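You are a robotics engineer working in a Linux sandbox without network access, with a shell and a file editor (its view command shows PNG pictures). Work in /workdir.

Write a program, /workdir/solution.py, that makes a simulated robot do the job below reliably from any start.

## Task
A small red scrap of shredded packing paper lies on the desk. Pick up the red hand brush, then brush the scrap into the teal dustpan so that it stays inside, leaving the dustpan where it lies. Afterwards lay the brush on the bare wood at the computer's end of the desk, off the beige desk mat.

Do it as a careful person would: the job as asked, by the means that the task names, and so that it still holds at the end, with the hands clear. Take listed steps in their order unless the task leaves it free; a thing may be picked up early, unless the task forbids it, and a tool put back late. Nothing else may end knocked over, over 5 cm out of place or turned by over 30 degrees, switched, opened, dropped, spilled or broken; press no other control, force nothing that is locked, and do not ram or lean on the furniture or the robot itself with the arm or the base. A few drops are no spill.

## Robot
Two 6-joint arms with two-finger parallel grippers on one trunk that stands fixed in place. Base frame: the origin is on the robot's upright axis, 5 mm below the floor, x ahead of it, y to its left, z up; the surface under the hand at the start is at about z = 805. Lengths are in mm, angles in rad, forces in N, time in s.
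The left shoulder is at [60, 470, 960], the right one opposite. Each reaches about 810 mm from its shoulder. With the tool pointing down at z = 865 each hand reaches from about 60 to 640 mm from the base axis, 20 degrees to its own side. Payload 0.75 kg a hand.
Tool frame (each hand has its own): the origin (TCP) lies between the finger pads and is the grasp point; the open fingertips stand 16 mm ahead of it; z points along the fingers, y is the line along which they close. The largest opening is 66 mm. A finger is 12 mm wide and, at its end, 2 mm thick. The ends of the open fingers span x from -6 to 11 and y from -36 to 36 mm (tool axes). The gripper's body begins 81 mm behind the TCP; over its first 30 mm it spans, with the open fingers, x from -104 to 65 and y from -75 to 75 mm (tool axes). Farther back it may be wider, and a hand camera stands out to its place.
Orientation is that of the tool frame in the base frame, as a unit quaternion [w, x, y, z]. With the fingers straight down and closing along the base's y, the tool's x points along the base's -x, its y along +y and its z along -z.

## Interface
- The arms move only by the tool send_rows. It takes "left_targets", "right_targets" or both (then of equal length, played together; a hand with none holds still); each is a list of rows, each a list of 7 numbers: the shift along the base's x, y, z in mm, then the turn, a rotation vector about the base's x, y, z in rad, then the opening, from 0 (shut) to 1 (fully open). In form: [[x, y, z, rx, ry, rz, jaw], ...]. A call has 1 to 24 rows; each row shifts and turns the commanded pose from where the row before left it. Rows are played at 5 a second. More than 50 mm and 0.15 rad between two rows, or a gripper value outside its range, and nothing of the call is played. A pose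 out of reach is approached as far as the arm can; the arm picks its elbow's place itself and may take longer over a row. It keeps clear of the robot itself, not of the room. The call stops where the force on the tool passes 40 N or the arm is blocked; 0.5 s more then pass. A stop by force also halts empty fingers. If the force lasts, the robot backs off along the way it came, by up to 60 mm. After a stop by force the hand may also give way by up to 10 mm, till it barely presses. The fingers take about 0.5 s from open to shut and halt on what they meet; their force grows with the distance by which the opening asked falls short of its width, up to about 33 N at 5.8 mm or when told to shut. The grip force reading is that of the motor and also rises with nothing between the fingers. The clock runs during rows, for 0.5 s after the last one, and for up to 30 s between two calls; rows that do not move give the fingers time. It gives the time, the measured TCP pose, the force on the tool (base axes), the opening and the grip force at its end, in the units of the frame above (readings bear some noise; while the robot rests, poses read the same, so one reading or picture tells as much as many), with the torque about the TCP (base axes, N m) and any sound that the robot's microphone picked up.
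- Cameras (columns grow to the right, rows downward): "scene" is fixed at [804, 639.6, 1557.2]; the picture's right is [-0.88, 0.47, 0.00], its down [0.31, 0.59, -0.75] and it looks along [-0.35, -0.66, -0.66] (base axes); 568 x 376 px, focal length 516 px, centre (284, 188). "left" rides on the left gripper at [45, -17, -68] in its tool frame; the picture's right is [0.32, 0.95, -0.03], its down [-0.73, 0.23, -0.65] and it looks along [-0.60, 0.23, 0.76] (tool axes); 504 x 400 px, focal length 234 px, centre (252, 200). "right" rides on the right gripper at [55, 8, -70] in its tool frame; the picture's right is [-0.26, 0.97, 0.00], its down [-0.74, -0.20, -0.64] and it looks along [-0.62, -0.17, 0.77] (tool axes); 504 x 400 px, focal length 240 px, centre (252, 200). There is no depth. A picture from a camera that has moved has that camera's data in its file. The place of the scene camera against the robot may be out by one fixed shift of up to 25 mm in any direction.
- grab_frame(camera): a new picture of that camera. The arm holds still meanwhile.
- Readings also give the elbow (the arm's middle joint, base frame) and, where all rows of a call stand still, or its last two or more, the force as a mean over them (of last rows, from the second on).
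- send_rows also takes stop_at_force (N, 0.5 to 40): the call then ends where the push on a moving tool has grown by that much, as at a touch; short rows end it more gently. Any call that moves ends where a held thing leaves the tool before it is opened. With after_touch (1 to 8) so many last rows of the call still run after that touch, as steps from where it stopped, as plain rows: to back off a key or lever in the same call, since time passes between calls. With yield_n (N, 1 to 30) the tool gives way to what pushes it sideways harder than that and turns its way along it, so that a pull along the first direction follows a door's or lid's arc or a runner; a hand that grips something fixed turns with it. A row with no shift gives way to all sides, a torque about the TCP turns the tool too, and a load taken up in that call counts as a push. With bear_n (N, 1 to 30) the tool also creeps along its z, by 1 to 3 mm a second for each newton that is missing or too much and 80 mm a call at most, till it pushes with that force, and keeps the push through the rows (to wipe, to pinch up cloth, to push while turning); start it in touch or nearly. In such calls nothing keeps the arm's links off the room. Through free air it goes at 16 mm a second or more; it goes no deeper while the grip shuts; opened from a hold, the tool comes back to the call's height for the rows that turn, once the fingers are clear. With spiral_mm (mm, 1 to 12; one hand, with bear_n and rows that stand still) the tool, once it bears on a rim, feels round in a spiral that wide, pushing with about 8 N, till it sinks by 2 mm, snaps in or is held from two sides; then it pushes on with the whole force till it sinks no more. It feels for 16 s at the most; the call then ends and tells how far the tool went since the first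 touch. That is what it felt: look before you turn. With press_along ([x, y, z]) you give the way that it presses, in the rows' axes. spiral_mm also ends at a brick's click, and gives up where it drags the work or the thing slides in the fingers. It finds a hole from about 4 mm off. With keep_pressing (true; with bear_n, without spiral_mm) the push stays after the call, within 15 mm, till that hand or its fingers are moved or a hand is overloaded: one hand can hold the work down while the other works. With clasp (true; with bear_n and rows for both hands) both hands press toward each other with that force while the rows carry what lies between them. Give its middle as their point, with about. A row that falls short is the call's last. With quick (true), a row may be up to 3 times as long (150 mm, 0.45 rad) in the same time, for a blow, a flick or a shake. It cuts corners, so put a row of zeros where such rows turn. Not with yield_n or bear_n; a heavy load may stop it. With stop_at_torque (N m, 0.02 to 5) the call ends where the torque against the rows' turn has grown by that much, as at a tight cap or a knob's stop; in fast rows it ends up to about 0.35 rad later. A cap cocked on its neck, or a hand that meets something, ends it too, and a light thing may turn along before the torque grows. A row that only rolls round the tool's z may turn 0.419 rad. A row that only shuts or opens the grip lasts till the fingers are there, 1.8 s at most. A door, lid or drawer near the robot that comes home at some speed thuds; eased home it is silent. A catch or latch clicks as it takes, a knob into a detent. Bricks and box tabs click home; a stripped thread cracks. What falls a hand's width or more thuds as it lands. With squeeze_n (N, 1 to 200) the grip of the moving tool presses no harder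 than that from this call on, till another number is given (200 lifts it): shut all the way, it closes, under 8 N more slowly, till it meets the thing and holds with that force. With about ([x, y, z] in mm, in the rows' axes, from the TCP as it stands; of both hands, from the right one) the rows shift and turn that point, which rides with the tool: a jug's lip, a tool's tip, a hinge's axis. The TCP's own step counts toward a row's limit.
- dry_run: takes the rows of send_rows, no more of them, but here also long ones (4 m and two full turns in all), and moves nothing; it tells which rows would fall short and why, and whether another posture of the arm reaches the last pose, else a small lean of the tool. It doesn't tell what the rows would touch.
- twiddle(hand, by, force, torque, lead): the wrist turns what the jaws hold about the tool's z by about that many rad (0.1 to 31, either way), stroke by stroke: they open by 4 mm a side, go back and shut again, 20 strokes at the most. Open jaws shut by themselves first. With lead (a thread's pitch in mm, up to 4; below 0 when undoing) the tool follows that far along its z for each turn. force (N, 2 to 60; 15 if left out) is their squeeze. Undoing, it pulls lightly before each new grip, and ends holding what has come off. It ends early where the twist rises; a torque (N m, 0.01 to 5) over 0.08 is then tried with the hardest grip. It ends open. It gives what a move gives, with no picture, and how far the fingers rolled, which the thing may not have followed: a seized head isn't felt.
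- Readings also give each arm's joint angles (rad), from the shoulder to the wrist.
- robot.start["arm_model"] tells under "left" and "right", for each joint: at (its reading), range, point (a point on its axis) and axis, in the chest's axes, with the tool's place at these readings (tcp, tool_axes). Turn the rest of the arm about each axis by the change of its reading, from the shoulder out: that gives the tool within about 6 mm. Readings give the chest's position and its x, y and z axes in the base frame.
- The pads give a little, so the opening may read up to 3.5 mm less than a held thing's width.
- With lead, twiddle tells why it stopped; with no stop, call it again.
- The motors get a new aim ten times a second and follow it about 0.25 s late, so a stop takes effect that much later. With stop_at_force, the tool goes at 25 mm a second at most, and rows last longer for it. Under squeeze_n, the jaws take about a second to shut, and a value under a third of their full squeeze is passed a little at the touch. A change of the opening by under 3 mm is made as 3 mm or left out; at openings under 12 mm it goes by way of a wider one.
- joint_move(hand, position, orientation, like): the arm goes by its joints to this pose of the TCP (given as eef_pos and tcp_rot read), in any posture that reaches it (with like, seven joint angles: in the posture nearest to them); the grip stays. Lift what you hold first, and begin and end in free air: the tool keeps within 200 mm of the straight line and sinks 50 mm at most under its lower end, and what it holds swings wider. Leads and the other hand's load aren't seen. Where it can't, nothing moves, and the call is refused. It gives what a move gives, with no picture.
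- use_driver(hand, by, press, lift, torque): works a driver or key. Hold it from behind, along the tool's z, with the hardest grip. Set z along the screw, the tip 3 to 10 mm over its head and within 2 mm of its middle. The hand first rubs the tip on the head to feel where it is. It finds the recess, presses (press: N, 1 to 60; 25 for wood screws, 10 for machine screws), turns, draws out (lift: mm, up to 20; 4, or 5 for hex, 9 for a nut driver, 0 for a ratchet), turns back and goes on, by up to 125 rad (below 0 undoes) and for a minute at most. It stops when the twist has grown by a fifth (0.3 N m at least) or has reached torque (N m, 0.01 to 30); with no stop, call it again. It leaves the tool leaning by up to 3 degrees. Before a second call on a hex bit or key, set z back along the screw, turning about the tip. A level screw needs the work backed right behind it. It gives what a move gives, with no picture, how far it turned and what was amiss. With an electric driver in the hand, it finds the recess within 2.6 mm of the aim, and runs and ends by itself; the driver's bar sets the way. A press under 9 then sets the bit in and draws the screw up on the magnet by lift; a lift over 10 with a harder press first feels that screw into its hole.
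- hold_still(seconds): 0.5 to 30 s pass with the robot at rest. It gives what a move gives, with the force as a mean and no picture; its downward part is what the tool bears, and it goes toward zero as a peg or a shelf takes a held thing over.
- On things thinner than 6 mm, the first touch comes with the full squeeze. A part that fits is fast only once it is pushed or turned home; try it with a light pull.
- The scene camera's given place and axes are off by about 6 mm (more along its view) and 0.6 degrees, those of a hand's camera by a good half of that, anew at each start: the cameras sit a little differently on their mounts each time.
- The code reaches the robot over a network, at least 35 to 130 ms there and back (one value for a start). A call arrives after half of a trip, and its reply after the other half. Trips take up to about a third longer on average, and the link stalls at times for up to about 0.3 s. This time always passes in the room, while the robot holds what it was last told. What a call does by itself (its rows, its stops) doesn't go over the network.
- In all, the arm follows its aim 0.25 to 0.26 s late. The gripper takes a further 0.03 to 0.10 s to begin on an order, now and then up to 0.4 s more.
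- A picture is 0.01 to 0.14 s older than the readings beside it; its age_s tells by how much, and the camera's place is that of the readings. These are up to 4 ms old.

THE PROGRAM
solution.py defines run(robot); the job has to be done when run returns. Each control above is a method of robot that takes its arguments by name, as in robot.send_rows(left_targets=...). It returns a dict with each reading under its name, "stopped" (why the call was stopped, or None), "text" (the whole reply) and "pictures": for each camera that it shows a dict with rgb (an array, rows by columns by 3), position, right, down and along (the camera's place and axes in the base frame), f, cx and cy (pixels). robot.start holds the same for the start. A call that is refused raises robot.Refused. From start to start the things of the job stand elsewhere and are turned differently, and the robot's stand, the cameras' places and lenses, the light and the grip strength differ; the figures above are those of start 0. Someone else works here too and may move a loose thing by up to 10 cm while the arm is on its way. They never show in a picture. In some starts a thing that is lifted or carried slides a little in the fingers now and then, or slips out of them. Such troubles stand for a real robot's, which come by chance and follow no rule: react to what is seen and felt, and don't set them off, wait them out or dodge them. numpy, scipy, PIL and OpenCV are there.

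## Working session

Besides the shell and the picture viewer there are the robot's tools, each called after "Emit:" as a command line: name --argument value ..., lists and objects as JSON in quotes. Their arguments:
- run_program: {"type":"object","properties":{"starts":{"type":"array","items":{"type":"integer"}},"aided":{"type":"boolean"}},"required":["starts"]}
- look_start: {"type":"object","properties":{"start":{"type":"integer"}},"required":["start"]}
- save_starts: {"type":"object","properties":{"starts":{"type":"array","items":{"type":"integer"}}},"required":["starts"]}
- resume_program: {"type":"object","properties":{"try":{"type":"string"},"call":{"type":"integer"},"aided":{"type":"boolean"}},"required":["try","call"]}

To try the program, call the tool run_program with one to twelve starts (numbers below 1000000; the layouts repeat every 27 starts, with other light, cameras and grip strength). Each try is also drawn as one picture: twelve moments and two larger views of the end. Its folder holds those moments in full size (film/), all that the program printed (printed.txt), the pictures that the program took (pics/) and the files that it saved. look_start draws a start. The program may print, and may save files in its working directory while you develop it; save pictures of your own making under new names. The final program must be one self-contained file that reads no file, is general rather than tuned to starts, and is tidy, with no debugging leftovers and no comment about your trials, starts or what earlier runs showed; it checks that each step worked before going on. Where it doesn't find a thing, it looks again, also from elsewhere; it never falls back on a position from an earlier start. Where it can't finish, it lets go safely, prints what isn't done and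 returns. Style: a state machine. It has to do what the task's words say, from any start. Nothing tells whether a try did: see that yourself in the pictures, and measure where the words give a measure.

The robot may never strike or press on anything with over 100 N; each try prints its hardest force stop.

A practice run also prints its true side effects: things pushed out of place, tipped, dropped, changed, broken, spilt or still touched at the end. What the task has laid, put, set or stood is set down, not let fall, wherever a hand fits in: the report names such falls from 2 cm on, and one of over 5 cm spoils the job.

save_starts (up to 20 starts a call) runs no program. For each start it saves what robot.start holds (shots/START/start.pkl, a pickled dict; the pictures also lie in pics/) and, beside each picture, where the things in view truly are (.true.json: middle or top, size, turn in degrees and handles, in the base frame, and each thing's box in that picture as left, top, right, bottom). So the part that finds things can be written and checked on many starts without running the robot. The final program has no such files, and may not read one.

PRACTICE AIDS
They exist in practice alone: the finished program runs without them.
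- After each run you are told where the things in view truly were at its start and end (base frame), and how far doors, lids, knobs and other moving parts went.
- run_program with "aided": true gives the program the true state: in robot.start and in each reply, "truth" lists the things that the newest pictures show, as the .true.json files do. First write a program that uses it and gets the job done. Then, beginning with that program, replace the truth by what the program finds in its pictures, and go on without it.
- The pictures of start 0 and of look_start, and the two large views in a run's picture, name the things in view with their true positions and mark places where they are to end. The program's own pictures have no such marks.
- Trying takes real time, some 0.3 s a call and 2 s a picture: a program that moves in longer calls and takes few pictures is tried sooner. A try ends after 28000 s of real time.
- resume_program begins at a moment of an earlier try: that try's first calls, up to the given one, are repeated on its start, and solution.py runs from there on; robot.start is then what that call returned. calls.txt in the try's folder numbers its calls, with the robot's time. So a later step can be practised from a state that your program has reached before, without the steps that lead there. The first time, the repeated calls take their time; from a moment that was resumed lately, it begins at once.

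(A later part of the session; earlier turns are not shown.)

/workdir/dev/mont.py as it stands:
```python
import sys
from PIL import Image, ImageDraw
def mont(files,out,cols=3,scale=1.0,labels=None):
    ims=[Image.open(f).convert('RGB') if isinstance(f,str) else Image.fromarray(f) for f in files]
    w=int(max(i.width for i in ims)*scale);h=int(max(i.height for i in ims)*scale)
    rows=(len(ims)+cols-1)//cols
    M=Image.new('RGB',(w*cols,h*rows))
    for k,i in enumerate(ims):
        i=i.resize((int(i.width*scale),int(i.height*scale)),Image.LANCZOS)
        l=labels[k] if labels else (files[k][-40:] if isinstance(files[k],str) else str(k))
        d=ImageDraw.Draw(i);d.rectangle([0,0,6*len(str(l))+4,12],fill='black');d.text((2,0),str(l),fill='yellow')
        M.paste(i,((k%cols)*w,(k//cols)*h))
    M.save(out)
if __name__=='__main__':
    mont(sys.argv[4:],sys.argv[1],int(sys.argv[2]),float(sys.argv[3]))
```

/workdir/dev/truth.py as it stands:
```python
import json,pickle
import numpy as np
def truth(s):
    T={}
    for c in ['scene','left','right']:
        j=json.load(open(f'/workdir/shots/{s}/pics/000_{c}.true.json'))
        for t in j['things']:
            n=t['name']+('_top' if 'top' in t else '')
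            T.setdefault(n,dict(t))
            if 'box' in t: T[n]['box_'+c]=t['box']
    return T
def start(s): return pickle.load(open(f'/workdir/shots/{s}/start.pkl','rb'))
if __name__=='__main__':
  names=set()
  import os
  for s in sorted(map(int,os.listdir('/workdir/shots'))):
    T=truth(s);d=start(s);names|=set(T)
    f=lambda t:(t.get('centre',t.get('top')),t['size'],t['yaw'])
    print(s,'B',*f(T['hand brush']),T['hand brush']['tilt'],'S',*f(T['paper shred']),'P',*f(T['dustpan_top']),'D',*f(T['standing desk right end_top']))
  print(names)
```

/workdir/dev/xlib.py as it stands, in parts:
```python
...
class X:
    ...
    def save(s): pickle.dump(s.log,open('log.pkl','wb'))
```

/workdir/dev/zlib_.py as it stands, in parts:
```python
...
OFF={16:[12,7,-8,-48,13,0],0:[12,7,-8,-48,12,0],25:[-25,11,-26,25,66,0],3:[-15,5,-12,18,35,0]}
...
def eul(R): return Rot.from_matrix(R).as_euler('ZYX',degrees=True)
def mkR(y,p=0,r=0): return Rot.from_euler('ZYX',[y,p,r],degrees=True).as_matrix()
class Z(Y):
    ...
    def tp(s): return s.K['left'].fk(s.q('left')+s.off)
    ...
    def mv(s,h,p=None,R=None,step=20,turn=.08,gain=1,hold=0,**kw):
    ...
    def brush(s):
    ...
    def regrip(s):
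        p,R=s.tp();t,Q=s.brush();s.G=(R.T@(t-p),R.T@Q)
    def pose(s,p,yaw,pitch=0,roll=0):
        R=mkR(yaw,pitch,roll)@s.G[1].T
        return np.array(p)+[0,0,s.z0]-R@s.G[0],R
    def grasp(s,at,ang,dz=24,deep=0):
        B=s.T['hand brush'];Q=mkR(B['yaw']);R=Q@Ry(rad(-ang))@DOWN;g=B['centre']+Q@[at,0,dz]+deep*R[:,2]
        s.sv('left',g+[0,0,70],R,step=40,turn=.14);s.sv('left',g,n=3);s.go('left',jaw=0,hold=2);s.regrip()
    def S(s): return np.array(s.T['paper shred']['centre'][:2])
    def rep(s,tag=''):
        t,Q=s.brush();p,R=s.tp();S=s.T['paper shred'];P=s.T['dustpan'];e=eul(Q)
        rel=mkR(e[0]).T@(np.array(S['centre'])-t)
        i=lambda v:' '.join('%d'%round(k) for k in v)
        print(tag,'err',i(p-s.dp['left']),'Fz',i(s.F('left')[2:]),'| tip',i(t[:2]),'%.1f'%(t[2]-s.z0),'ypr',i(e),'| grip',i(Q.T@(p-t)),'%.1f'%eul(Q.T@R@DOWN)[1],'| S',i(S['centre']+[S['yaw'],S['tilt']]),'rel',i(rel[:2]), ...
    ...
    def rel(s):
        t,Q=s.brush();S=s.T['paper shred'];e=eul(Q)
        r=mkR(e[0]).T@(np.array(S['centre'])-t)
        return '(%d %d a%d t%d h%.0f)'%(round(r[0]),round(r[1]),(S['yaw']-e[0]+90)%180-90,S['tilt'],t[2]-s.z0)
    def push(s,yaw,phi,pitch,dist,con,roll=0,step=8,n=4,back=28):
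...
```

Emit:
run_program --starts '[16]' --aided true

```text
start 16: the program ran to its end; ended at 127 s after 80 calls; force stops 0; side effects: none; picture: runs/015_start16/film.png
truly, at the start (base frame, mm): hand brush middle [416.0, 133.0, 847.0], turned -93.0 degrees; paper shred middle [329.0, 21.0, 807.0], turned 57.0 degrees; dustpan top [541.0, -218.0, 811.0], turned 0.0 degrees; standing desk right end top [493.0, -132.0, 806.0], turned -93.0 degrees; mouse middle [573.0, 246.0, 829.0], turned -105.0 degrees; dustpan middle [503.0, -218.0, 837.0], turned 0.0 degrees; computer glass door middle [469.0, -520.0, 931.0], turned to 0.0 degrees (shut 0.0, open 100.0); desk keyboard menu key middle [571.0, 417.0, 835.0], slid to -0.0 (shut 0.0, open 4.0); desk keyboard function key middle [572.0, 441.0, 835.0], slid to -0.0 (shut 0.0, open 4.0)
truly, at the end (base frame, mm): hand brush middle [409.0, 142.0, 848.0], turned -97.0 degrees; paper shred middle [329.0, 21.0, 808.0], turned 57.0 degrees; dustpan top [541.0, -218.0, 811.0], turned 0.0 degrees; standing desk right end top [493.0, -132.0, 806.0], turned -93.0 degrees; mouse middle [573.0, 246.0, 829.0], turned -105.0 degrees; dustpan middle [503.0, -218.0, 838.0], turned 0.0 degrees; desk mat middle [531.0, 527.0, 808.0], turned -93.0 degrees; spare keyboard middle [790.0, 204.0, 896.0], turned -93.0 degrees; computer glass door middle [469.0, -520.0, 931.0], turned to 0.0 degrees (shut 0.0, open 100.0); mini radio tuning dial middle [802.0, 49.0, 1017.0], turned to 0.0 degrees (shut 0.0, open 270.0); mini radio power button middle [810.0, 38.0, 983.0], slid to -0.0 (shut 0.0, open 2.0)
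truly, parts that move: computer glass door turns from 0 (shut) to 100 (open) degrees: 0 at the start, 0 to 0 on the way, 0 at the end; desk keyboard menu key slides from 0 (shut) to 4 (open) mm: -0 at the start, -0 to -0 on the way, -0 at the end; desk keyboard function key slides from 0 (shut) to 4 (open) mm: -0 at the start, -0 to -0 on the way, -0 at the end; desk keyboard slash key slides from 0 (shut) to 4 (open) mm: -0 at the start, -0 to -0 on the way, -0 at the end; desk keyboard period key slides from 0 (shut) to 4 (open) mm: -0 at the start, -0 to -0 on the way, -0 at the end; desk keyboard l key slides from 0 (shut) to 4 (open) mm: -0 at the start, -0 to -0 on the way, -0 at the end; desk keyboard k key slides from 0 (shut) to 4 (open) mm: -0 at the start, -0 to -0 on the way, -0 at the end; desk keyboard i key slides from 0 (shut) to 4 (open) mm: -0 at the start, -0 to -0 on the way, -0 at the end
 P 503 -218 0
 up err -1 0 -1 Fz -13 | tip 402 9 -1.1 ypr -95 10 0 | grip -238 0 60 -59.4 | S 329 21 807 57 0 rel -6 -74 | P 503 -218 0
 up2 err -1 0 -1 Fz -10 | tip 401 9 -0.9 ypr -95 10 -1 | grip -239 1 60 -60.0 | S 329 21 807 57 0 rel -7 -73 | P 503 -218 0
grip -100 62 0 err -1 1 -2 Fz 4 | tip 403 -1 3.0 ypr -94 0 0 | grip -239 0 61 -61.7 | S 329 21 807 57 0 rel -17 -76 | P 503 -218 0
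 up err 0 1 -2 Fz -13 | tip 401 11 -0.2 ypr -95 10 -1 | grip -239 0 60 -71.2 | S 329 21 807 57 0 rel -3 -72 | P 503 -218 0
 up2 err 0 0 -1 Fz -12 | tip 401 12 -0.4 ypr -95 10 0 | grip -240 1 60 -71.8 | S 329 21 807 57 0 rel -3 -72 | P 503 -218 0
grip -85 70 0 err 2 -1 -2 Fz 5 | tip 402 -1 3.0 ypr -95 0 0 | grip -222 0 61 -69.6 | S 329 21 807 57 0 rel -15 -74 | P 503 -218 0
 up err -2 1 -3 Fz -13 | tip 394 1 35.2 ypr -96 0 0 | grip -222 0 62 -69.9 | S 329 21 807 57 0 rel -13 -67 | P 503 -218 0
 up2 err 0 1 -1 Fz -12 | tip 398 0 39.0 ypr -96 0 0 | grip -222 0 62 -69.9 | S 329 21 807 57 0 rel -14 -71 | P 503 -218 0
grip -70 55 0 err -2 1 -2 Fz 6 | tip 398 1 2.5 ypr -94 0 -1 | grip -209 1 61 -55.0 | S 329 21 807 57 0 rel -15 -71 | P 503 -218 0
 up err -1 2 -3 Fz -12 | tip 397 4 28.1 ypr -95 2 0 | grip -209 0 61 -56.9 | S 329 21 807 57 0 rel -11 -69 | P 503 -218 0
 up2 err 0 0 -2 Fz -12 | tip 397 3 29.4 ypr -95 3 0 | grip -209 0 61 -57.2 | S 329 21 807 57 0 rel -11 -69 | P 503 -218 0
grip -60 45 0 err -1 2 -3 Fz 2 | tip 397 2 3.0 ypr -95 0 0 | grip -199 0 60 -44.2 | S 329 21 807 57 0 rel -13 -70 | P 503 -218 0
 up err 0 0 -2 Fz -14 | tip 394 3 32.0 ypr -96 2 0 | grip -199 0 60 -46.6 | S 329 21 807 57 0 rel -11 -66 | P 503 -218 0
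 up2 err -2 0 -2 Fz -10 | tip 393 2 33.4 ypr -96 2 0 | grip -199 0 60 -46.9 | S 329 21 807 57 0 rel -12 -66 | P 503 -218 0
grip -90 55 12 err -1 0 -1 Fz 5 | tip 397 2 3.0 ypr -95 0 0 | grip -217 0 55 -55.2 | S 329 21 807 57 0 rel -13 -70 | P 503 -218 0
 up err 0 1 -1 Fz -12 | tip 396 17 -0.0 ypr -96 11 0 | grip -218 1 54 -65.1 | S 329 21 807 57 0 rel 3 -67 | P 503 -218 0
 up2 err 0 0 -1 Fz -9 | tip 396 17 -0.4 ypr -96 11 0 | grip -218 1 53 -65.9 | S 329 21 807 57 0 rel 3 -67 | P 503 -218 0
grip -115 65 0 err 0 1 -1 Fz 5 | tip 396 4 3.0 ypr -96 0 0 | grip -253 0 62 -64.7 | S 329 21 807 57 0 rel -10 -68 | P 503 -218 0
 up err 0 1 -1 Fz -13 | tip 392 17 -0.1 ypr -97 9 0 | grip -254 0 61 -73.3 | S 329 21 807 57 0 rel 3 -63 | P 503 -218 0
 up2 err 0 0 -1 Fz -10 | tip 392 16 -0.3 ypr -97 9 0 | grip -255 0 61 -74.1 | S 329 21 808 57 0 rel 3 -63 | P 503 -218 0
```

```bash
cd /workdir && ls runs/015_start16/pics | head -40; python dev/mont.py dev/m.png 4 0.9 $(ls runs/015_start16/pics/*.png | sed -n 5,12p)
```

```text
000_left.json
000_left.png
000_right.json
000_right.png
000_scene.json
000_scene.png
002_right.json
002_right.png
011_right.json
011_right.png
012_left.json
012_left.png
024_right.json
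024_right.png
025_left.json
025_left.png
037_right.json
037_right.png
038_left.json
038_left.png
051_right.json
051_right.png
052_left.json
052_left.png
066_right.json
066_right.png
067_left.json
067_left.png
082_right.json
082_right.png
083_left.json
083_left.png
094_right.json
094_right.png
095_left.json
095_left.png
```

View /workdir/dev/m.png

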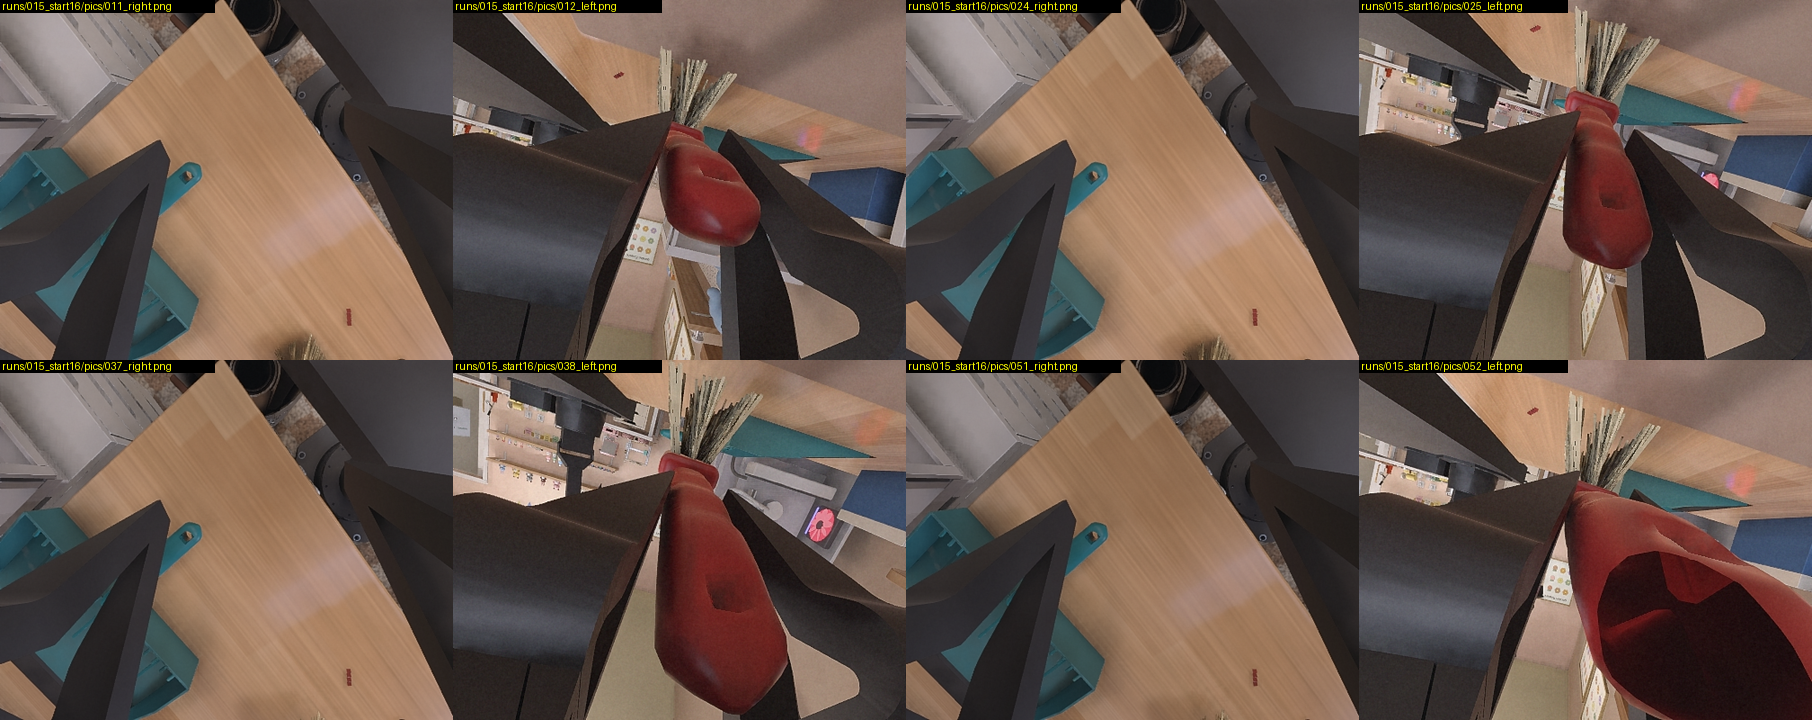

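```bash
cd /workdir
cat >> dev/zlib_.py <<'E'
    def to(s,yaw,goal,pitch,con,**kw):
        d=np.array(goal)-s.S();phi=(np.degrees(np.arctan2(d[1],d[0]))-yaw+180)%360-180
        s.push(yaw,round(phi),pitch,round(np.linalg.norm(d)),con,**kw)
E
cat > solution.py <<'E'
import sys;sys.path.insert(0,'/workdir/dev')
from zlib_ import *
def run(robot):
    x=Z(robot,0);h='left'
    x.mv('right',[300,-260,1050],mkR(30,-15)@DOWN,step=40,turn=.14);x.pic('right')
    x.grasp(-115,30);x.rep()
    x.to(-70,[385,-110],18,[10,0])
    x.to(-125,[560,-90],20,[-15,0],n=8);x.pic('right')
    x.to(-55,[390,-90],20,[-15,0],n=4)
    x.to(-125,[560,-80],12,[-20,0],n=8,step=16);x.pic('right')
    x.to(-55,[400,-10],20,[-15,0],n=4)
    x.to(-45,[540,-130],15,[10,0],n=8);x.pic('right')
    x.to(-55,[390,-130],20,[-15,0],n=4)
    x.to(-90,[560,-140],4,[-18,20],n=8);x.pic('right')
    x.save()
E
```

```text
(no output)
```

Emit:
run_program --starts '[0]' --aided true

```text
start 0: the program ran to its end; ended at 139 s after 109 calls; force stops 0; side effects: dustpan was pushed out of place; hand brush is still touched; picture: runs/016_start0/film.png
truly, at the start (base frame, mm): hand brush middle [453.0, 196.0, 847.0], turned -85.0 degrees; paper shred middle [324.0, 40.0, 807.0], turned 122.0 degrees; dustpan top [582.0, -103.0, 810.0], turned -177.0 degrees; standing desk right end top [563.0, -57.0, 805.0], turned -85.0 degrees; desk down button middle [303.0, -152.0, 742.0], slid to -0.0 (shut 0.0, open 2.0); desk up button middle [301.0, -123.0, 742.0], slid to -0.0 (shut 0.0, open 2.0); desk sitting height button middle [306.0, -181.0, 742.0], slid to -0.0 (shut 0.0, open 2.0); desk standing height button middle [308.0, -210.0, 742.0], slid to -0.0 (shut 0.0, open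 2.0); dustpan middle [620.0, -101.0, 837.0], turned -177.0 degrees; mouse middle [594.0, 328.0, 828.0], turned -97.0 degrees; computer glass door middle [590.0, -445.0, 930.0], turned to 0.0 degrees (shut 0.0, open 100.0)
truly, at the end (base frame, mm): hand brush middle [519.0, -7.0, 851.0], turned -89.0 degrees; paper shred middle [443.0, -51.0, 807.0], turned 90.0 degrees; dustpan top [636.0, -157.0, 811.0], turned -176.0 degrees; standing desk right end top [563.0, -57.0, 806.0], turned -85.0 degrees; mouse middle [594.0, 328.0, 829.0], turned -97.0 degrees; dustpan middle [674.0, -155.0, 837.0], turned -176.0 degrees; desk sitting height button middle [306.0, -181.0, 743.0], slid to -0.0 (shut 0.0, open 2.0); desk down button middle [303.0, -152.0, 743.0], slid to -0.0 (shut 0.0, open 2.0); desk up button middle [301.0, -123.0, 743.0], slid to -0.0 (shut 0.0, open 2.0); mini radio power button middle [856.0, 152.0, 983.0], slid to -0.0 (shut 0.0, open 2.0); mini radio tuning dial middle [847.0, 162.0, 1017.0], turned to 0.0 degrees (shut 0.0, open 270.0); spare keyboard middle [814.0, 314.0, 895.0], turned -85.0 degrees; computer glass door middle [590.0, -445.0, 930.0], turned to 0.0 degrees (shut 0.0, open 100.0); desk keyboard second shift key middle [590.0, 490.0, 835.0], slid to -0.0 (shut 0.0, open 4.0); desk keyboard menu key middle [570.0, 497.0, 835.0], slid to -0.0 (shut 0.0, open 4.0); mini radio middle [885.0, 190.0, 1002.0], turned -85.0 degrees
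truly, parts that move: desk down button slides from 0 (shut) to 2 (open) mm: -0 at the start, -0 to -0 on the way, -0 at the end; desk up button slides from 0 (shut) to 2 (open) mm: -0 at the start, -0 to -0 on the way, -0 at the end; desk sitting height button slides from 0 (shut) to 2 (open) mm: -0 at the start, -0 to -0 on the way, -0 at the end; desk standing height button slides from 0 (shut) to 2 (open) mm: -0 at the start, -0 to -0 on the way, -0 at the end; computer glass door turns from 0 (shut) to 100 (open) degrees: 0 at the start, 0 to 0 on the way, 0 at the end; desk keyboard menu key slides from 0 (shut) to 4 (open) mm: -0 at the start, -0 to -0 on the way, -0 at the end; desk keyboard second shift key slides from 0 (shut) to 4 (open) mm: -0 at the start, -0 to -0 on the way, -0 at the end; desk keyboard slash key slides from 0 (shut) to 4 (open) mm: -0 at the start, -0 to -0 on the way, -0 at the end
 err 2 0 -1 Fz 1 | tip 463 58 3.0 ypr -86 0 0 | grip -253 1 62 -30.1 | S 324 40 807 122 0 rel 8 -140 | P 620 -101 -177
phi 2 pitch 18 moved [165.  -5.] of 162 (37 -2 a11 t0 h-1) p18.0 (12 -6 a11 t0 h-1) (12 -3 a13 t0 h-1) (13 -4 a13 t0 h-1) (12 -4 a14 t0 h-1) S [381.0, -115.0, 807.0] P [620.0, -101.0] -177.0
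IK short 35.80502218350667
IK short 52.949378149613224
IK short 69.53816845216782
IK short 86.68349972640917
IK short 104.76205220371327
IK short 122.59563164616137
IK short 140.67209298438456
IK short 157.99792689583708
IK short 134.8131577385121
phi 133 pitch 20 moved [69. 66.] of 181 (-36 12 a67 t0 h-1) p20.7 (-11 12 a66 t1 h-1) (-15 15 a66 t0 h-1) (-11 17 a67 t0 h0) (-9 17 a63 t1 h0) (-9 16 a63 t0 h-0) (-9 19 a63 t2 h-0) (-9 20 a64 t1 h-0) (-4 16 a48 t1 h-1) S [440.0, -40.0, 807.0] P [620.0, -101.0] -177.0
phi -80 pitch 20 moved [25. -5.] of 71 (-8 -30 a-21 t0 h5) p20.1 (-16 -3 a-26 t0 h0) (-19 7 a-33 t0 h-0) (-22 25 a-33 t0 h-3) (-26 41 a-34 t0 h-2) S [419.0, -54.0, 807.0] P [620.0, -101.0] -177.0
IK short 28.434252728203354
IK short 44.65931412205992
IK short 62.743131695312016
IK short 79.82055763357283
IK short 96.541986077319
IK short 113.77800486245526
IK short 130.3264450863197
IK short 147.6360061841252
IK short 118.83579565013511
phi 115 pitch 12 moved [14. 34.] of 143 (-36 22 a36 t0 h-0) p11.1 (-15 8 a34 t0 h0) (-20 12 a34 t0 h0) (-20 13 a34 t2 h1) (-21 18 a31 t1 h0) (-22 13 a31 t6 h1) (-22 19 a32 t2 h1) (-22 14 a31 t1 h1) (-21 17 a30 t3 h0) S [439.0, -23.0, 807.0] P [620.0, -101.0] -177.0
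phi -143 pitch 20 moved [36. -4.] of 41 (-39 -18 a-40 t0 h6) p19.2 (-13 -4 a-40 t0 h1) (-11 -2 a-40 t0 h1) (-11 2 a-41 t0 h1) (-12 3 a-41 t0 h0) S [406.0, -8.0, 807.0] P [620.0, -101.0] -177.0
phi 3 pitch 15 moved [0. 0.] of 181 (42 1 a-51 t0 h-4) p16.0 (-11 -3 a-51 t0 h-4) (-36 -6 a-51 t0 h-1) (-60 -4 a-50 t0 h2) (-84 -6 a-51 t0 h5) (-110 -9 a-52 t0 h8) (-130 -12 a-52 t0 h5) (-152 -11 a-50 t0 h4) (-176 -12 a-51 t0 h4) S [406.0, -8.0, 807.0] P [620.0, -101.0] -177.0
phi -42 pitch 20 moved [0. 0.] of 123 (6 -24 a-41 t0 h-1) p20.1 (-38 18 a-41 t0 h-2) (-61 39 a-41 t0 h-4) (-84 59 a-41 t0 h-4) (-106 80 a-41 t0 h-4) S [406.0, -8.0, 807.0] P [620.0, -101.0] -177.0
phi 49 pitch 4 moved [56. -8.] of 203 (4 38 a-6 t0 h0) p3.7 (-21 11 a-7 t0 h-1) (-22 10 a-9 t0 h-1) (-25 -1 a-2 t0 h-1) (-42 -19 a1 t5 h2) (-59 -39 a0 t0 h5) (-77 -59 a0 t0 h5) (-94 -78 a0 t0 h6) (-113 -98 a0 t0 h7) S [443.0, -51.0, 807.0] P [674.0, -155.0] -176.0
```

```bash
cd /workdir
cat > dev/wlib.py <<'E'
from zlib_ import *
class W(Z):
    def __init__(s,robot,st,at=-25,ang=20):
        OFF.setdefault(st,[0]*6);super().__init__(robot,st);s.at_=at;s.ang=ang
    def pan(s):
        P=s.T['dustpan'];R=mkR(P['yaw']+180)[:2,:2];return np.array(P['centre'][:2])-171.5*R[:,0],R,(P['yaw']+360)%360-180
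    def sp(s):
        o,R,y=s.pan();S=s.T['paper shred'];r=R.T@(s.S()-o)
        return '[%d %d z%d a%d t%d]'%(round(r[0]),round(r[1]),S['centre'][2]-s.z0,(S['yaw']-y)%180,S['tilt'])
    def sq(s,n): s.go('left',hold=1,squeeze_n=n)
    def put(s,p,z,yaw,pitch,roll=0,n=2,step=30):
        for i in range(n):
            s.regrip();s.mv('left',*s.pose([*p,z],yaw,pitch,roll),step=step,turn=.12);s.b['left']-=.4*s.qe
    def up(s,z=25): s.mv('left',s.dp['left']+[0,0,z])
    def relang(s): return -eul(s.brush()[1].T@s.tp()[1]@DOWN)[1]
    def fix(s,home):
        t,Q=s.brush();g=Q.T@(s.tp()[0]-t)
        if abs(s.relang()-s.ang)>10 or abs(g[0]+138-s.at_)>25:
            s.up(30);s.put(home,30,-70,0,n=1);s.put(home,0,-70,0);s.go('left',jaw=1,hold=2);s.G=None;s.up(50);s.grasp(s.at_,s.ang);s.up()
    def stroke(s,yaw,d,pitch,con,dist,roll=0,step=10,press=0,hinge=True,back=25,n=1,rise=0,**kw):
        d=mkR(d)[:2,0];p=s.S()-mkR(yaw)[:2,:2]@con-back*d;h='left'
        low=max(0,-148*np.sin(rad(pitch)))
        s.put(p,low+25,yaw,pitch,roll,n=1);s.put(p,low+12,yaw,pitch,roll,n=1);s.put(p,low-press,yaw,pitch,roll,n=1,step=8)
        if hinge: s.sq(8)
        a=s.dp[h].copy();out=[s.sp(),s.rel()]
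        for k in range(1,n+1):
            s.mv(h,a+np.r_[d*(dist+back),rise]*k/n,step=step,**kw);out+=[s.sp()+s.rel()]
        out.append('p%.0f'%eul(s.brush()[1])[1])
        if hinge: s.sq(200)
        s.up();return ' '.join(out)
    def reset(s,lat=0,dist=45):
        for i in range(3):
            o,R,y=s.pan();g=o+R@[-dist,lat];d=g-s.S();L=np.linalg.norm(d);a=np.degrees(np.arctan2(d[1],d[0]))
            if L<22: return
            if -95<a<20: s.stroke(np.clip(a,-80,-20),a,12,[10,0],L)
            else: s.stroke(np.clip((a+360)%360-180,-90,-20),a,20,[-14,0],L,back=12)
    def trial(s,name,*a,**k):
        s.pic('right');o,R,y=s.pan();s.fix(o+R@[-60,140]);s.reset(k.pop('lat',0));o,R,y=s.pan()
        r=s.stroke(a[0]+y,a[1]+y,*a[2:],**k)
        print(name,r,'pan',(s.pan()[0]-o).round())
E
cat > solution.py <<'E'
import sys;sys.path.insert(0,'/workdir/dev')
from wlib import *
def run(robot):
    x=W(robot,7);h='left'
    x.mv('right',[330,-290,1080],mkR(60,-10)@DOWN,step=40,turn=.14);x.pic('right')
    x.grasp(-25,20);x.rep();x.up()
    for step in(8,40):
        for pitch in(3,15,30):
            x.trial('fwd p%d v%d'%(pitch,step),-20,-10,pitch,[8,0],130,step=step,n=4 if step<10 else 1)
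    for step in(8,40):
        x.trial('side p3 v%d'%step,-75,0,3,[-20,15],130,step=step,n=4 if step<10 else 1,lat=-45)
        x.trial('side press v%d'%step,-75,0,2,[-60,15],130,step=step,n=4 if step<10 else 1,hinge=False,press=10,lat=-10)
    x.save()
E
```

```text
(no output)
```

Emit:
run_program --starts '[7]' --aided true

```text
start 7: the program ran to its end; ended at 816 s after 473 calls; force stops 7, the hardest at 51 N; side effects: dustpan was pushed out of place; hand brush was dropped, not set down; hand brush was let fall 71 cm into its place; picture: runs/017_start7/film.png
truly, at the start (base frame, mm): hand brush middle [415.0, 287.0, 835.0], turned -83.0 degrees; paper shred middle [344.0, 23.0, 795.0], turned 141.0 degrees; dustpan top [565.0, 2.0, 799.0], turned -171.0 degrees; standing desk right end top [534.0, 38.0, 793.0], turned -83.0 degrees; desk standing height button middle [284.0, -123.0, 730.0], slid to -0.0 (shut 0.0, open 2.0); dustpan middle [603.0, 8.0, 825.0], turned -171.0 degrees; computer glass door middle [575.0, -349.0, 919.0], turned to 0.0 degrees (shut 0.0, open 100.0); mouse middle [552.0, 425.0, 816.0], turned -95.0 degrees
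truly, at the end (base frame, mm): hand brush middle [66.0, -286.0, 30.0], turned 44.0 degrees; paper shred middle [597.0, -73.0, 800.0], turned 79.0 degrees; dustpan top [715.0, -66.0, 800.0], turned 178.0 degrees; standing desk right end top [534.0, 38.0, 795.0], turned -83.0 degrees; computer glass door middle [575.0, -349.0, 919.0], turned to 0.0 degrees (shut 0.0, open 100.0); desk standing height button middle [284.0, -123.0, 732.0], slid to -0.0 (shut 0.0, open 2.0); desk sitting height button middle [281.0, -94.0, 732.0], slid to -0.0 (shut 0.0, open 2.0); desk down button middle [278.0, -66.0, 732.0], slid to -0.0 (shut 0.0, open 2.0); desk up button middle [274.0, -37.0, 732.0], slid to -0.0 (shut 0.0, open 2.0)
truly, parts that move: desk standing height button slides from 0 (shut) to 2 (open) mm: -0 at the start, -0 to -0 on the way, -0 at the end; computer glass door turns from 0 (shut) to 100 (open) degrees: 0 at the start, 0 to 0 on the way, 0 at the end; desk up button slides from 0 (shut) to 2 (open) mm: -0 at the start, -0 to -0 on the way, -0 at the end; desk sitting height button slides from 0 (shut) to 2 (open) mm: -0 at the start, -0 to -0 on the way, -0 at the end; desk down button slides from 0 (shut) to 2 (open) mm: -0 at the start, -0 to -0 on the way, -0 at the end; desk keyboard second control key slides from 0 (shut) to 4 (open) mm: -0 at the start, -0 to -0 on the way, -0 at the end; desk keyboard second shift key slides from 0 (shut) to 4 (open) mm: -0 at the start, -0 to -0 on the way, -0 at the end; desk keyboard enter key slides from 0 (shut) to 4 (open) mm: -0 at the start, -0 to -0 on the way, -0 at the end
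19.4384491129351
IK short 1277.0894258469261
side press v8 [17 -11 z7 a81 t10] (391 -215 a34 t10 h-731) [17 -11 z7 a81 t10](404 -201 a38 t10 h-731) [17 -11 z7 a81 t10](400 -205 a37 t10 h-730) [17 -11 z7 a81 t10](403 -201 a38 t10 h-730) [17 -11 z7 a81 t10](401 -204 a37 t10 h-730) p2 pan [0. 0.]
IK short 1265.4531499769862
IK short 1192.3077025878918
IK short 1360.1264396606302
STOP stopped in row 2 (left hand): the arm was blocked (arm near the robot's body); the commanded pose is now the measured one
IK short 1666.5353000473456
IK short 1616.3190668642135
IK short 839.5898904917559
IK short 794.292050577579
IK short 819.7001367778504
IK short 936.1128629415031
IK short 872.3925113373313
IK short 832.7094386150706
IK short 1200.6303463412858
IK short 1291.8054940046734
IK short 1267.7781891660268
IK short 1380.2392151691581
STOP stopped in row 3 (left hand): the arm was blocked (hand on the robot's body); the commanded pose is now the measured one
IK short 1337.7367631320253
IK short 1339.7503320863332
IK short 1425.4753603068518
IK short 1434.0166854715221
IK short 1441.4497079849318
IK short 1399.662612894109
IK short 1409.8315168063725
IK short 1523.6295509879446
IK short 1441.4876757728289
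IK short 1446.9551425827326
IK short 1453.5148395010362
IK short 1610.6157814040205
IK short 1425.9921980107574
IK short 2107.943552578656
IK short 2183.803801901959
IK short 1952.487693990018
side p3 v40 [17 -11 z7 a81 t10] (398 -208 a36 t10 h-730) [17 -11 z7 a81 t10](385 -221 a33 t10 h-730) p2 pan [0. 0.]
IK short 1936.7696830141056
IK short 1922.4293707643099
IK short 1816.6047736002436
IK short 1781.6126561147842
IK short 1737.5633455887455
IK short 750.4625358948479
IK short 1055.9756972860434
IK short 1105.8027860716652
IK short 1106.719029392702
IK short 1105.5315866315148
IK short 1088.2848389611472
IK short 2398.690316223519
IK short 1901.6770449505534
IK short 1755.9667982272672
IK short 1935.4455775009765
IK short 1981.5664715007215
IK short 2173.2818725077595
IK short 2149.168382495523
IK short 2178.2917551885025
IK short 2229.9440858954536
IK short 2102.0010917953323
IK short 2121.954702161522
IK short 1973.2321601108622
IK short 2076.5042535317843
IK short 1961.6145809958882
IK short 2033.92546299153
IK short 1853.626677430595
IK short 1890.1112969765747
IK short 1907.1473821608906
IK short 1941.0535739580434
IK short 1860.1135745034735
side press v40 [17 -11 z7 a81 t10] (396 -209 a36 t10 h-730) [17 -11 z7 a81 t10](396 -210 a36 t10 h-730) p3 pan [0. 0.]
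```

```bash
cd /workdir && grep -v "IK short" runs/017_start7/printed.txt | cut -c1-330 | head -16; grep -n "IK short" runs/017_start7/printed.txt | head -3
```

```text
 err 0 2 0 Fz -2 | tip 432 150 2.9 ypr -83 0 0 | grip -165 0 63 -19.9 | S 344 23 795 141 0 rel 116 -102 | P 603 8 -171
fwd p3 v8 [-44 -1 z2 a129 t0] (31 3 a-31 t0 h0) [-34 -5 z2 a112 t0](8 -3 a-47 t0 h-0) [-4 -15 z3 a70 t2](1 -8 a-89 t2 h0) [2 -15 z3 a58 t5](0 -23 a81 t5 h1) [8 -19 z4 a36 t10](-33 -31 a59 t10 h9) p-1 pan [ 28. -17.]
STOP stopped in row 7 (left hand): the force on the tool passed its limit at 40 N (the readings are from after the stop); the commanded pose is now the measured one
fwd p15 v8 [-40 13 z2 a46 t0] (29 8 a66 t0 h0) [-30 11 z2 a69 t0](1 0 a89 t0 h0) [-2 7 z3 a69 t3](2 -13 a-89 t3 h0) [4 3 z4 a55 t9](-7 -33 a76 t9 h4) [4 3 z4 a55 t9](-32 -57 a76 t9 h5) p16 pan [4. 1.]
fwd p30 v8 [-47 6 z3 a14 t0] (32 5 a34 t0 h0) [-30 3 z3 a15 t0](11 -1 a34 t0 h-0) [-11 -1 z3 a31 t0](7 -10 a52 t0 h0) [-9 -8 z3 a41 t6](-6 -29 a51 t6 h0) [-33 -24 z3 a51 t0](-34 -51 a51 t0 h-0) p22 pan [55. 13.]
fwd p3 v40 [-46 -8 z3 a60 t0] (5 14 a78 t0 h1) [14 -11 z5 a85 t10](0 -3 a-69 t10 h-1) p5 pan [ 59. -39.]
STOP stopped in row 1 (left hand): the force on the tool passed its limit at 40 N (the readings are from after the stop); the commanded pose is now the measured one
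STOP stopped in row 4 (left hand): the force on the tool passed its limit at 51 N (the readings are from after the stop); the commanded pose is now the measured one
STOP stopped in row 3 (left hand): the force on the tool passed its limit at 40 N (the readings are from after the stop); the commanded pose is now the measured one
STOP stopped in row 3 (left hand): the force on the tool passed its limit at 40 N (the readings are from after the stop); the commanded pose is now the measured one
STOP stopped in row 2 (left hand): the force on the tool passed its limit at 46 N (the readings are from after the stop); the commanded pose is now the measured one
STOP stopped in row 3 (left hand): the force on the tool passed its limit at 49 N (the readings are from after the stop); the commanded pose is now the measured one
fwd p15 v40 [17 -11 z6 a81 t10] (292 -306 a-81 t10 h41) [17 -11 z6 a81 t10](258 -423 a76 t10 h-3) p18 pan [0. 0.]
fwd p30 v40 [17 -11 z7 a81 t10] (392 -214 a35 t10 h-732) [17 -11 z7 a81 t10](397 -208 a36 t10 h-730) p2 pan [0. 0.]
side p3 v8 [17 -11 z7 a81 t10] (377 -229 a31 t10 h-732) [17 -11 z7 a81 t10](369 -236 a29 t10 h-740) [17 -11 z7 a81 t10](367 -240 a28 t10 h-731) [17 -11 z7 a81 t10](370 -235 a29 t10 h-739) [17 -11 z7 a81 t10](380 -227 a31 t10 h-731) p2 pan [0. 0.]
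side press v8 [17 -11 z7 a81 t10] (391 -215 a34 t10 h-731) [17 -11 z7 a81 t10](404 -201 a38 t10 h-731) [17 -11 z7 a81 t10](400 -205 a37 t10 h-730) [17 -11 z7 a81 t10](403 -201 a38 t10 h-730) [17 -11 z7 a81 t10](401 -204 a37 t10 h-730) p2 pan [0. 0.]
3:IK short 12.915829833272602
4:IK short 11.170678494999963
5:IK short 7.92180251336063
```

View /workdir/runs/017_start7/film.png

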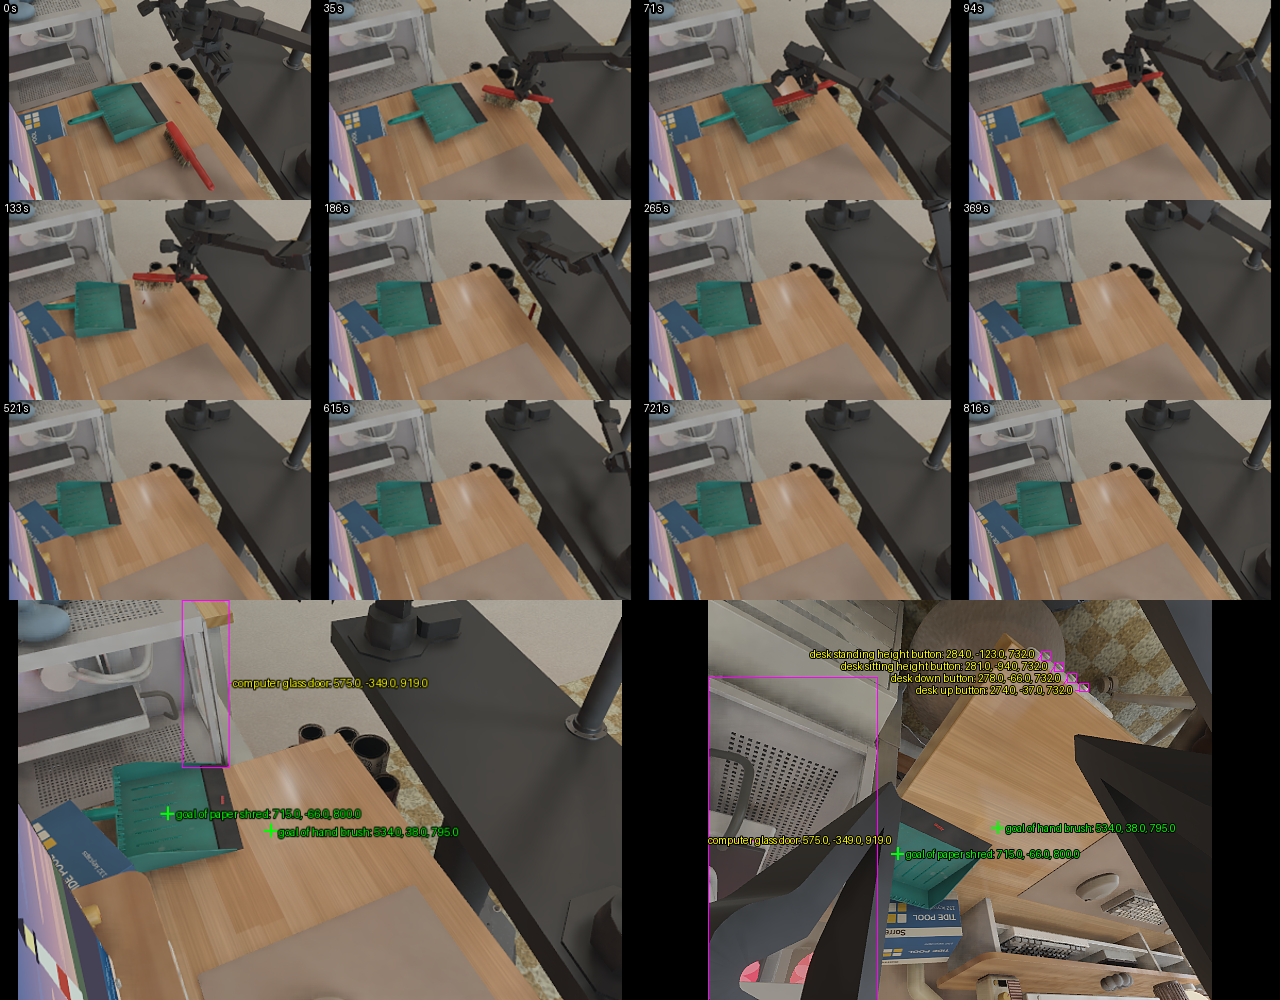

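```bash
cd /workdir
cat > dev/e4.py <<'E'
import sys;sys.path.insert(0,'/workdir/dev')
from zlib_ import *
L=pickle.load(open(sys.argv[1]+'/log.pkl','rb'))
for i in range(int(sys.argv[2]),int(sys.argv[3])):
    d=L[i]
    if 'left_eef_pos' not in d: continue
    T={t['name']:t for t in d.get('truth') or [] if 'centre' in t};B=T.get('hand brush',{})
    print(i,int(d['t']),np.array(d['left_eef_pos']).round(),(d['cp']['left']-d['left_eef_pos']).round(),eul(q2R(d['left_tcp_rot'])@DOWN).round(),'F',np.round(d['left_contact_force']),'q',np.array(d['left_joint angles'])[Kin.J],'w',d['left_grip_width'],d['left_finger_force'],B.get('tilt'),'*' if d['stopped'] else '')
E
python dev/e4.py runs/017_start7 8 56
```

```text
8 10 [409. 311. 883.] [ 8. -3. 13.] [-83. -20.  -0.] F [ -1.   1. -12.] q [ 0.3  0.2  2.   0.4  0.9 -1.5] w 35.4 32.5 10 
10 12 [411. 311. 911.] [ 6. -0. 15.] [-83. -20.  -1.] F [ -1.  -1. -13.] q [ 0.3  0.1  2.   0.4  1.  -1.4] w 35.4 33.0 21 
11 13 [292. 274. 884.] [ 3. -2.  1.] [-70. -40.   0.] F [15. -4. -6.] q [ 0.4 -0.2  2.6  1.2  0.5 -1.9] w 35.4 33.2 0 
12 14 [291. 277. 851.] [  1.   1. -11.] [-69. -39.   0.] F [-2.  3. 14.] q [ 0.4 -0.1  2.6  1.5  0.5 -2.2] w 35.4 33.0 0 
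13 15 [294. 273. 852.] [ 4. -1. -8.] [-69. -39.   0.] F [-13.   9.  11.] q [ 0.4 -0.   2.6  1.5  0.5 -2.1] w 35.4 32.9 0 
14 17 [294. 273. 852.] [ 4. -1. -8.] [-69. -39.  -0.] F [ 2.  1. -0.] q [ 0.4 -0.   2.6  1.5  0.5 -2.1] w 66.0 0.1 0 
15 19 [294. 270. 903.] [ 6. -3.  5.] [-69. -40.  -0.] F [ -1.  -2. -11.] q [ 0.4 -0.2  2.6  1.1  0.6 -1.7] w 66.0 0.0 0 
16 20 [289. 253. 924.] [ 3. -2. -3.] [-70. -21.  -2.] F [-10.   8.  -2.] q [ 0.6 -0.2  2.3  0.4  0.8 -0.8] w 66.0 0.1 0 
17 21 [291. 258. 929.] [2. 0. 1.] [-70. -21.  -0.] F [12. -8.  1.] q [ 0.6 -0.2  2.3  0.3  0.8 -0.8] w 66.0 0.1 0 
18 22 [290. 262. 855.] [ 1.  1. -9.] [-69. -20.  -1.] F [ 2. -2.  7.] q [ 0.6 -0.   2.4  0.4  0.5 -1. ] w 66.0 0.1 0 
19 23 [294. 262. 855.] [ 5. -3. -4.] [-69. -20.  -0.] F [-10.   9.   0.] q [ 0.6 -0.   2.4  0.4  0.5 -0.9] w 66.0 0.1 0 
20 25 [294. 262. 855.] [ 4. -3. -4.] [-70. -20.   0.] F [-5.  4.  2.] q [ 0.6 -0.   2.4  0.4  0.5 -0.9] w 35.5 32.6 0 
21 26 [292. 262. 882.] [ 6. -4.  8.] [-69. -20.  -0.] F [ -1.  -1. -14.] q [ 0.6 -0.1  2.4  0.3  0.6 -0.9] w 35.5 32.5 0 
22 27 [219. 157. 909.] [ 2. -8. -1.] [-48.  -8.   0.] F [-6. 12. -4.] q [ 1.1  0.   2.1 -0.1  0.9  0.3] w 35.5 32.7 12 
23 28 [217. 153. 898.] [-1. -3. -7.] [-48.  -9.  -0.] F [ 1. -1.  4.] q [ 1.1  0.   2.1 -0.   0.9  0.3] w 35.5 32.4 12 
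24 29 [219. 153. 887.] [ 1. -1. -7.] [-48.  -9.  -0.] F [ 0. -3.  5.] q [ 1.1  0.1  2.1 -0.   0.8  0.3] w 35.5 32.2 12 
25 30 [220. 153. 886.] [-0. -1. -7.] [-48.  -9.   0.] F [ 1. -1.  5.] q [ 1.1  0.1  2.1 -0.1  0.8  0.3] w 35.9 7.6 12 
26 33 [278.  87. 884.] [ 4. -6. -1.] [-48.  -8.  -0.] F [-9. 15. -2.] q [ 1.1  0.3  1.8 -0.   0.9  0.2] w 35.9 7.7 10 
27 34 [278.  86. 884.] [ 3. -5. -2.] [-48.  -8.  -0.] F [-9. 15. -1.] q [ 1.1  0.3  1.7 -0.   0.9  0.2] w 35.5 31.3 10 
28 35 [281.  87. 907.] [ 2. -7. 19.] [-48.  -8.   0.] F [ -0.   0. -13.] q [ 1.1  0.3  1.7 -0.   1.   0.2] w 35.5 31.4 10 
29 37 [198.   1. 883.] [ 1. -5.  1.] [-13. -16.   0.] F [-2. 19. -3.] q [ 1.4  0.5  1.5 -0.3  1.1  1.3] w 35.5 31.8 2 
30 38 [195.  -1. 872.] [ 1.  0. -4.] [-11. -15.  -1.] F [-0. -4.  4.] q [ 1.4  0.5  1.5 -0.3  1.   1.3] w 35.5 31.9 3 
31 39 [197.   2. 862.] [ 0. -1. -4.] [-11. -15.  -1.] F [ 1. -4.  5.] q [ 1.4  0.5  1.5 -0.3  1.   1.3] w 35.5 31.6 2 
32 40 [197.   2. 861.] [ 0. -1. -3.] [-11. -15.  -1.] F [ 1. -5.  5.] q [ 1.4  0.5  1.6 -0.3  1.   1.3] w 35.9 7.9 2 
33 42 [233.   2. 863.] [ 3. -4. -0.] [-12. -14.  -1.] F [-7. 19. -2.] q [ 1.3  0.5  1.5 -0.2  1.   1.2] w 35.9 7.9 3 
34 43 [272.   1. 862.] [ 3. -4.  1.] [-12. -14.  -1.] F [-8. 20. -2.] q [ 1.2  0.6  1.4 -0.2  1.   1.1] w 35.9 8.5 2 
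35 45 [310.   0. 860.] [ 4. -4.  2.] [-11. -14.  -1.] F [-10.  20.  -1.] q [ 1.2  0.6  1.3 -0.2  1.   1. ] w 35.9 8.6 1 
36 47 [349.  -0. 862.] [ 4. -4.  1.] [-11. -14.  -1.] F [-11.  20.  -2.] q [ 1.1  0.7  1.2 -0.2  1.1  1. ] w 35.9 7.9 1 
37 48 [349.  -0. 861.] [ 4. -4.  1.] [-12. -14.  -1.] F [-12.  21.  -2.] q [ 1.1  0.7  1.2 -0.2  1.1  1. ] w 35.5 31.5 1 
38 49 [349.   1. 880.] [ 5. -7. 31.] [-11. -13.  -1.] F [ -1.   1. -12.] q [ 1.1  0.7  1.2 -0.2  1.1  0.9] w 35.5 32.1 1 
40 51 [365.  -3. 920.] [ 1. -2.  8.] [-21.   7.  -2.] F [  7. -13.   2.] q [1.  1.  0.5 0.1 1.8 0.6] w 35.5 31.3 20 
41 52 [369.  -6. 914.] [ 3. -3.  4.] [-21.   6.  -2.] F [-17.  24.  -5.] q [1.  1.  0.4 0.1 1.8 0.6] w 35.5 31.9 20 
42 53 [369. -12. 909.] [ 2. -1. -2.] [-21.   6.  -2.] F [-15.  20.  -0.] q [1.  1.1 0.3 0.1 1.8 0.6] w 35.5 32.3 19 
43 54 [370. -13. 906.] [ 1. -1.  2.] [-21.   6.  -2.] F [ 4. -7.  4.] q [1.  1.1 0.3 0.1 1.8 0.6] w 35.9 7.9 17 
44 56 [290.   9. 889.] [-1. -5. 22.] [-15.  20.  10.] F [-4.  6. -2.] q [1.1 1.  0.5 0.1 1.9 0.8] w 35.9 7.6 17 *
45 57 [290.  10. 890.] [-1. -6. 20.] [-15.  20.  10.] F [-18.  30.  -6.] q [1.1 1.  0.5 0.1 2.  0.8] w 35.5 31.6 17 
46 59 [314. -11. 911.] [-1. -6. 48.] [-20.   8.   1.] F [ -1.   2. -12.] q [1.1 0.9 0.7 0.1 1.7 0.7] w 35.5 32.0 2 
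47 60 [258. -19. 903.] [-5. -5. 16.] [-8. 24.  1.] F [-7. 13. -2.] q [1.1 0.9 0.7 0.3 1.8 1. ] w 35.5 32.1 16 
48 61 [253. -22. 894.] [-4. -7. 41.] [-8. 25. -0.] F [ 19. -34.  -2.] q [1.1 0.9 0.7 0.4 1.7 1. ] w 35.5 31.8 13 
49 62 [254. -21. 895.] [-2. -6. 16.] [-8. 26. -1.] F [-17.  27.  -3.] q [1.1 0.9 0.7 0.4 1.8 0.9] w 35.5 31.3 15 
50 63 [254. -21. 895.] [-2. -5. 16.] [-8. 27. -2.] F [-14.  23.  -2.] q [1.1 0.9 0.7 0.4 1.8 0.9] w 35.9 7.7 15 
51 65 [291. -17. 893.] [-2. -4. 17.] [-8. 26. -1.] F [-19.  27.  -3.] q [1.  1.  0.5 0.4 1.9 0.9] w 35.9 7.8 14 
52 67 [322.  -1. 895.] [ 0. -5. 40.] [-8. 26. -1.] F [ 16. -25.  -4.] q [0.9 1.1 0.4 0.4 2.  0.9] w 35.9 8.1 15 
53 68 [350.  18. 905.] [-0. -4. 34.] [-9. 24. -2.] F [ 14. -19.  -2.] q [0.9 1.1 0.4 0.3 2.  0.8] w 36.0 7.8 18 
54 70 [376.  37. 902.] [-2. -4. 27.] [-9. 23. -1.] F [ 11. -13.   1.] q [0.8 1.1 0.3 0.3 2.  0.8] w 36.0 8.1 16 
55 71 [376.  37. 902.] [-2. -4. 27.] [-9. 23. -1.] F [ 5. -7. -1.] q [0.8 1.1 0.3 0.3 2.  0.8] w 35.5 31.8 16 
```

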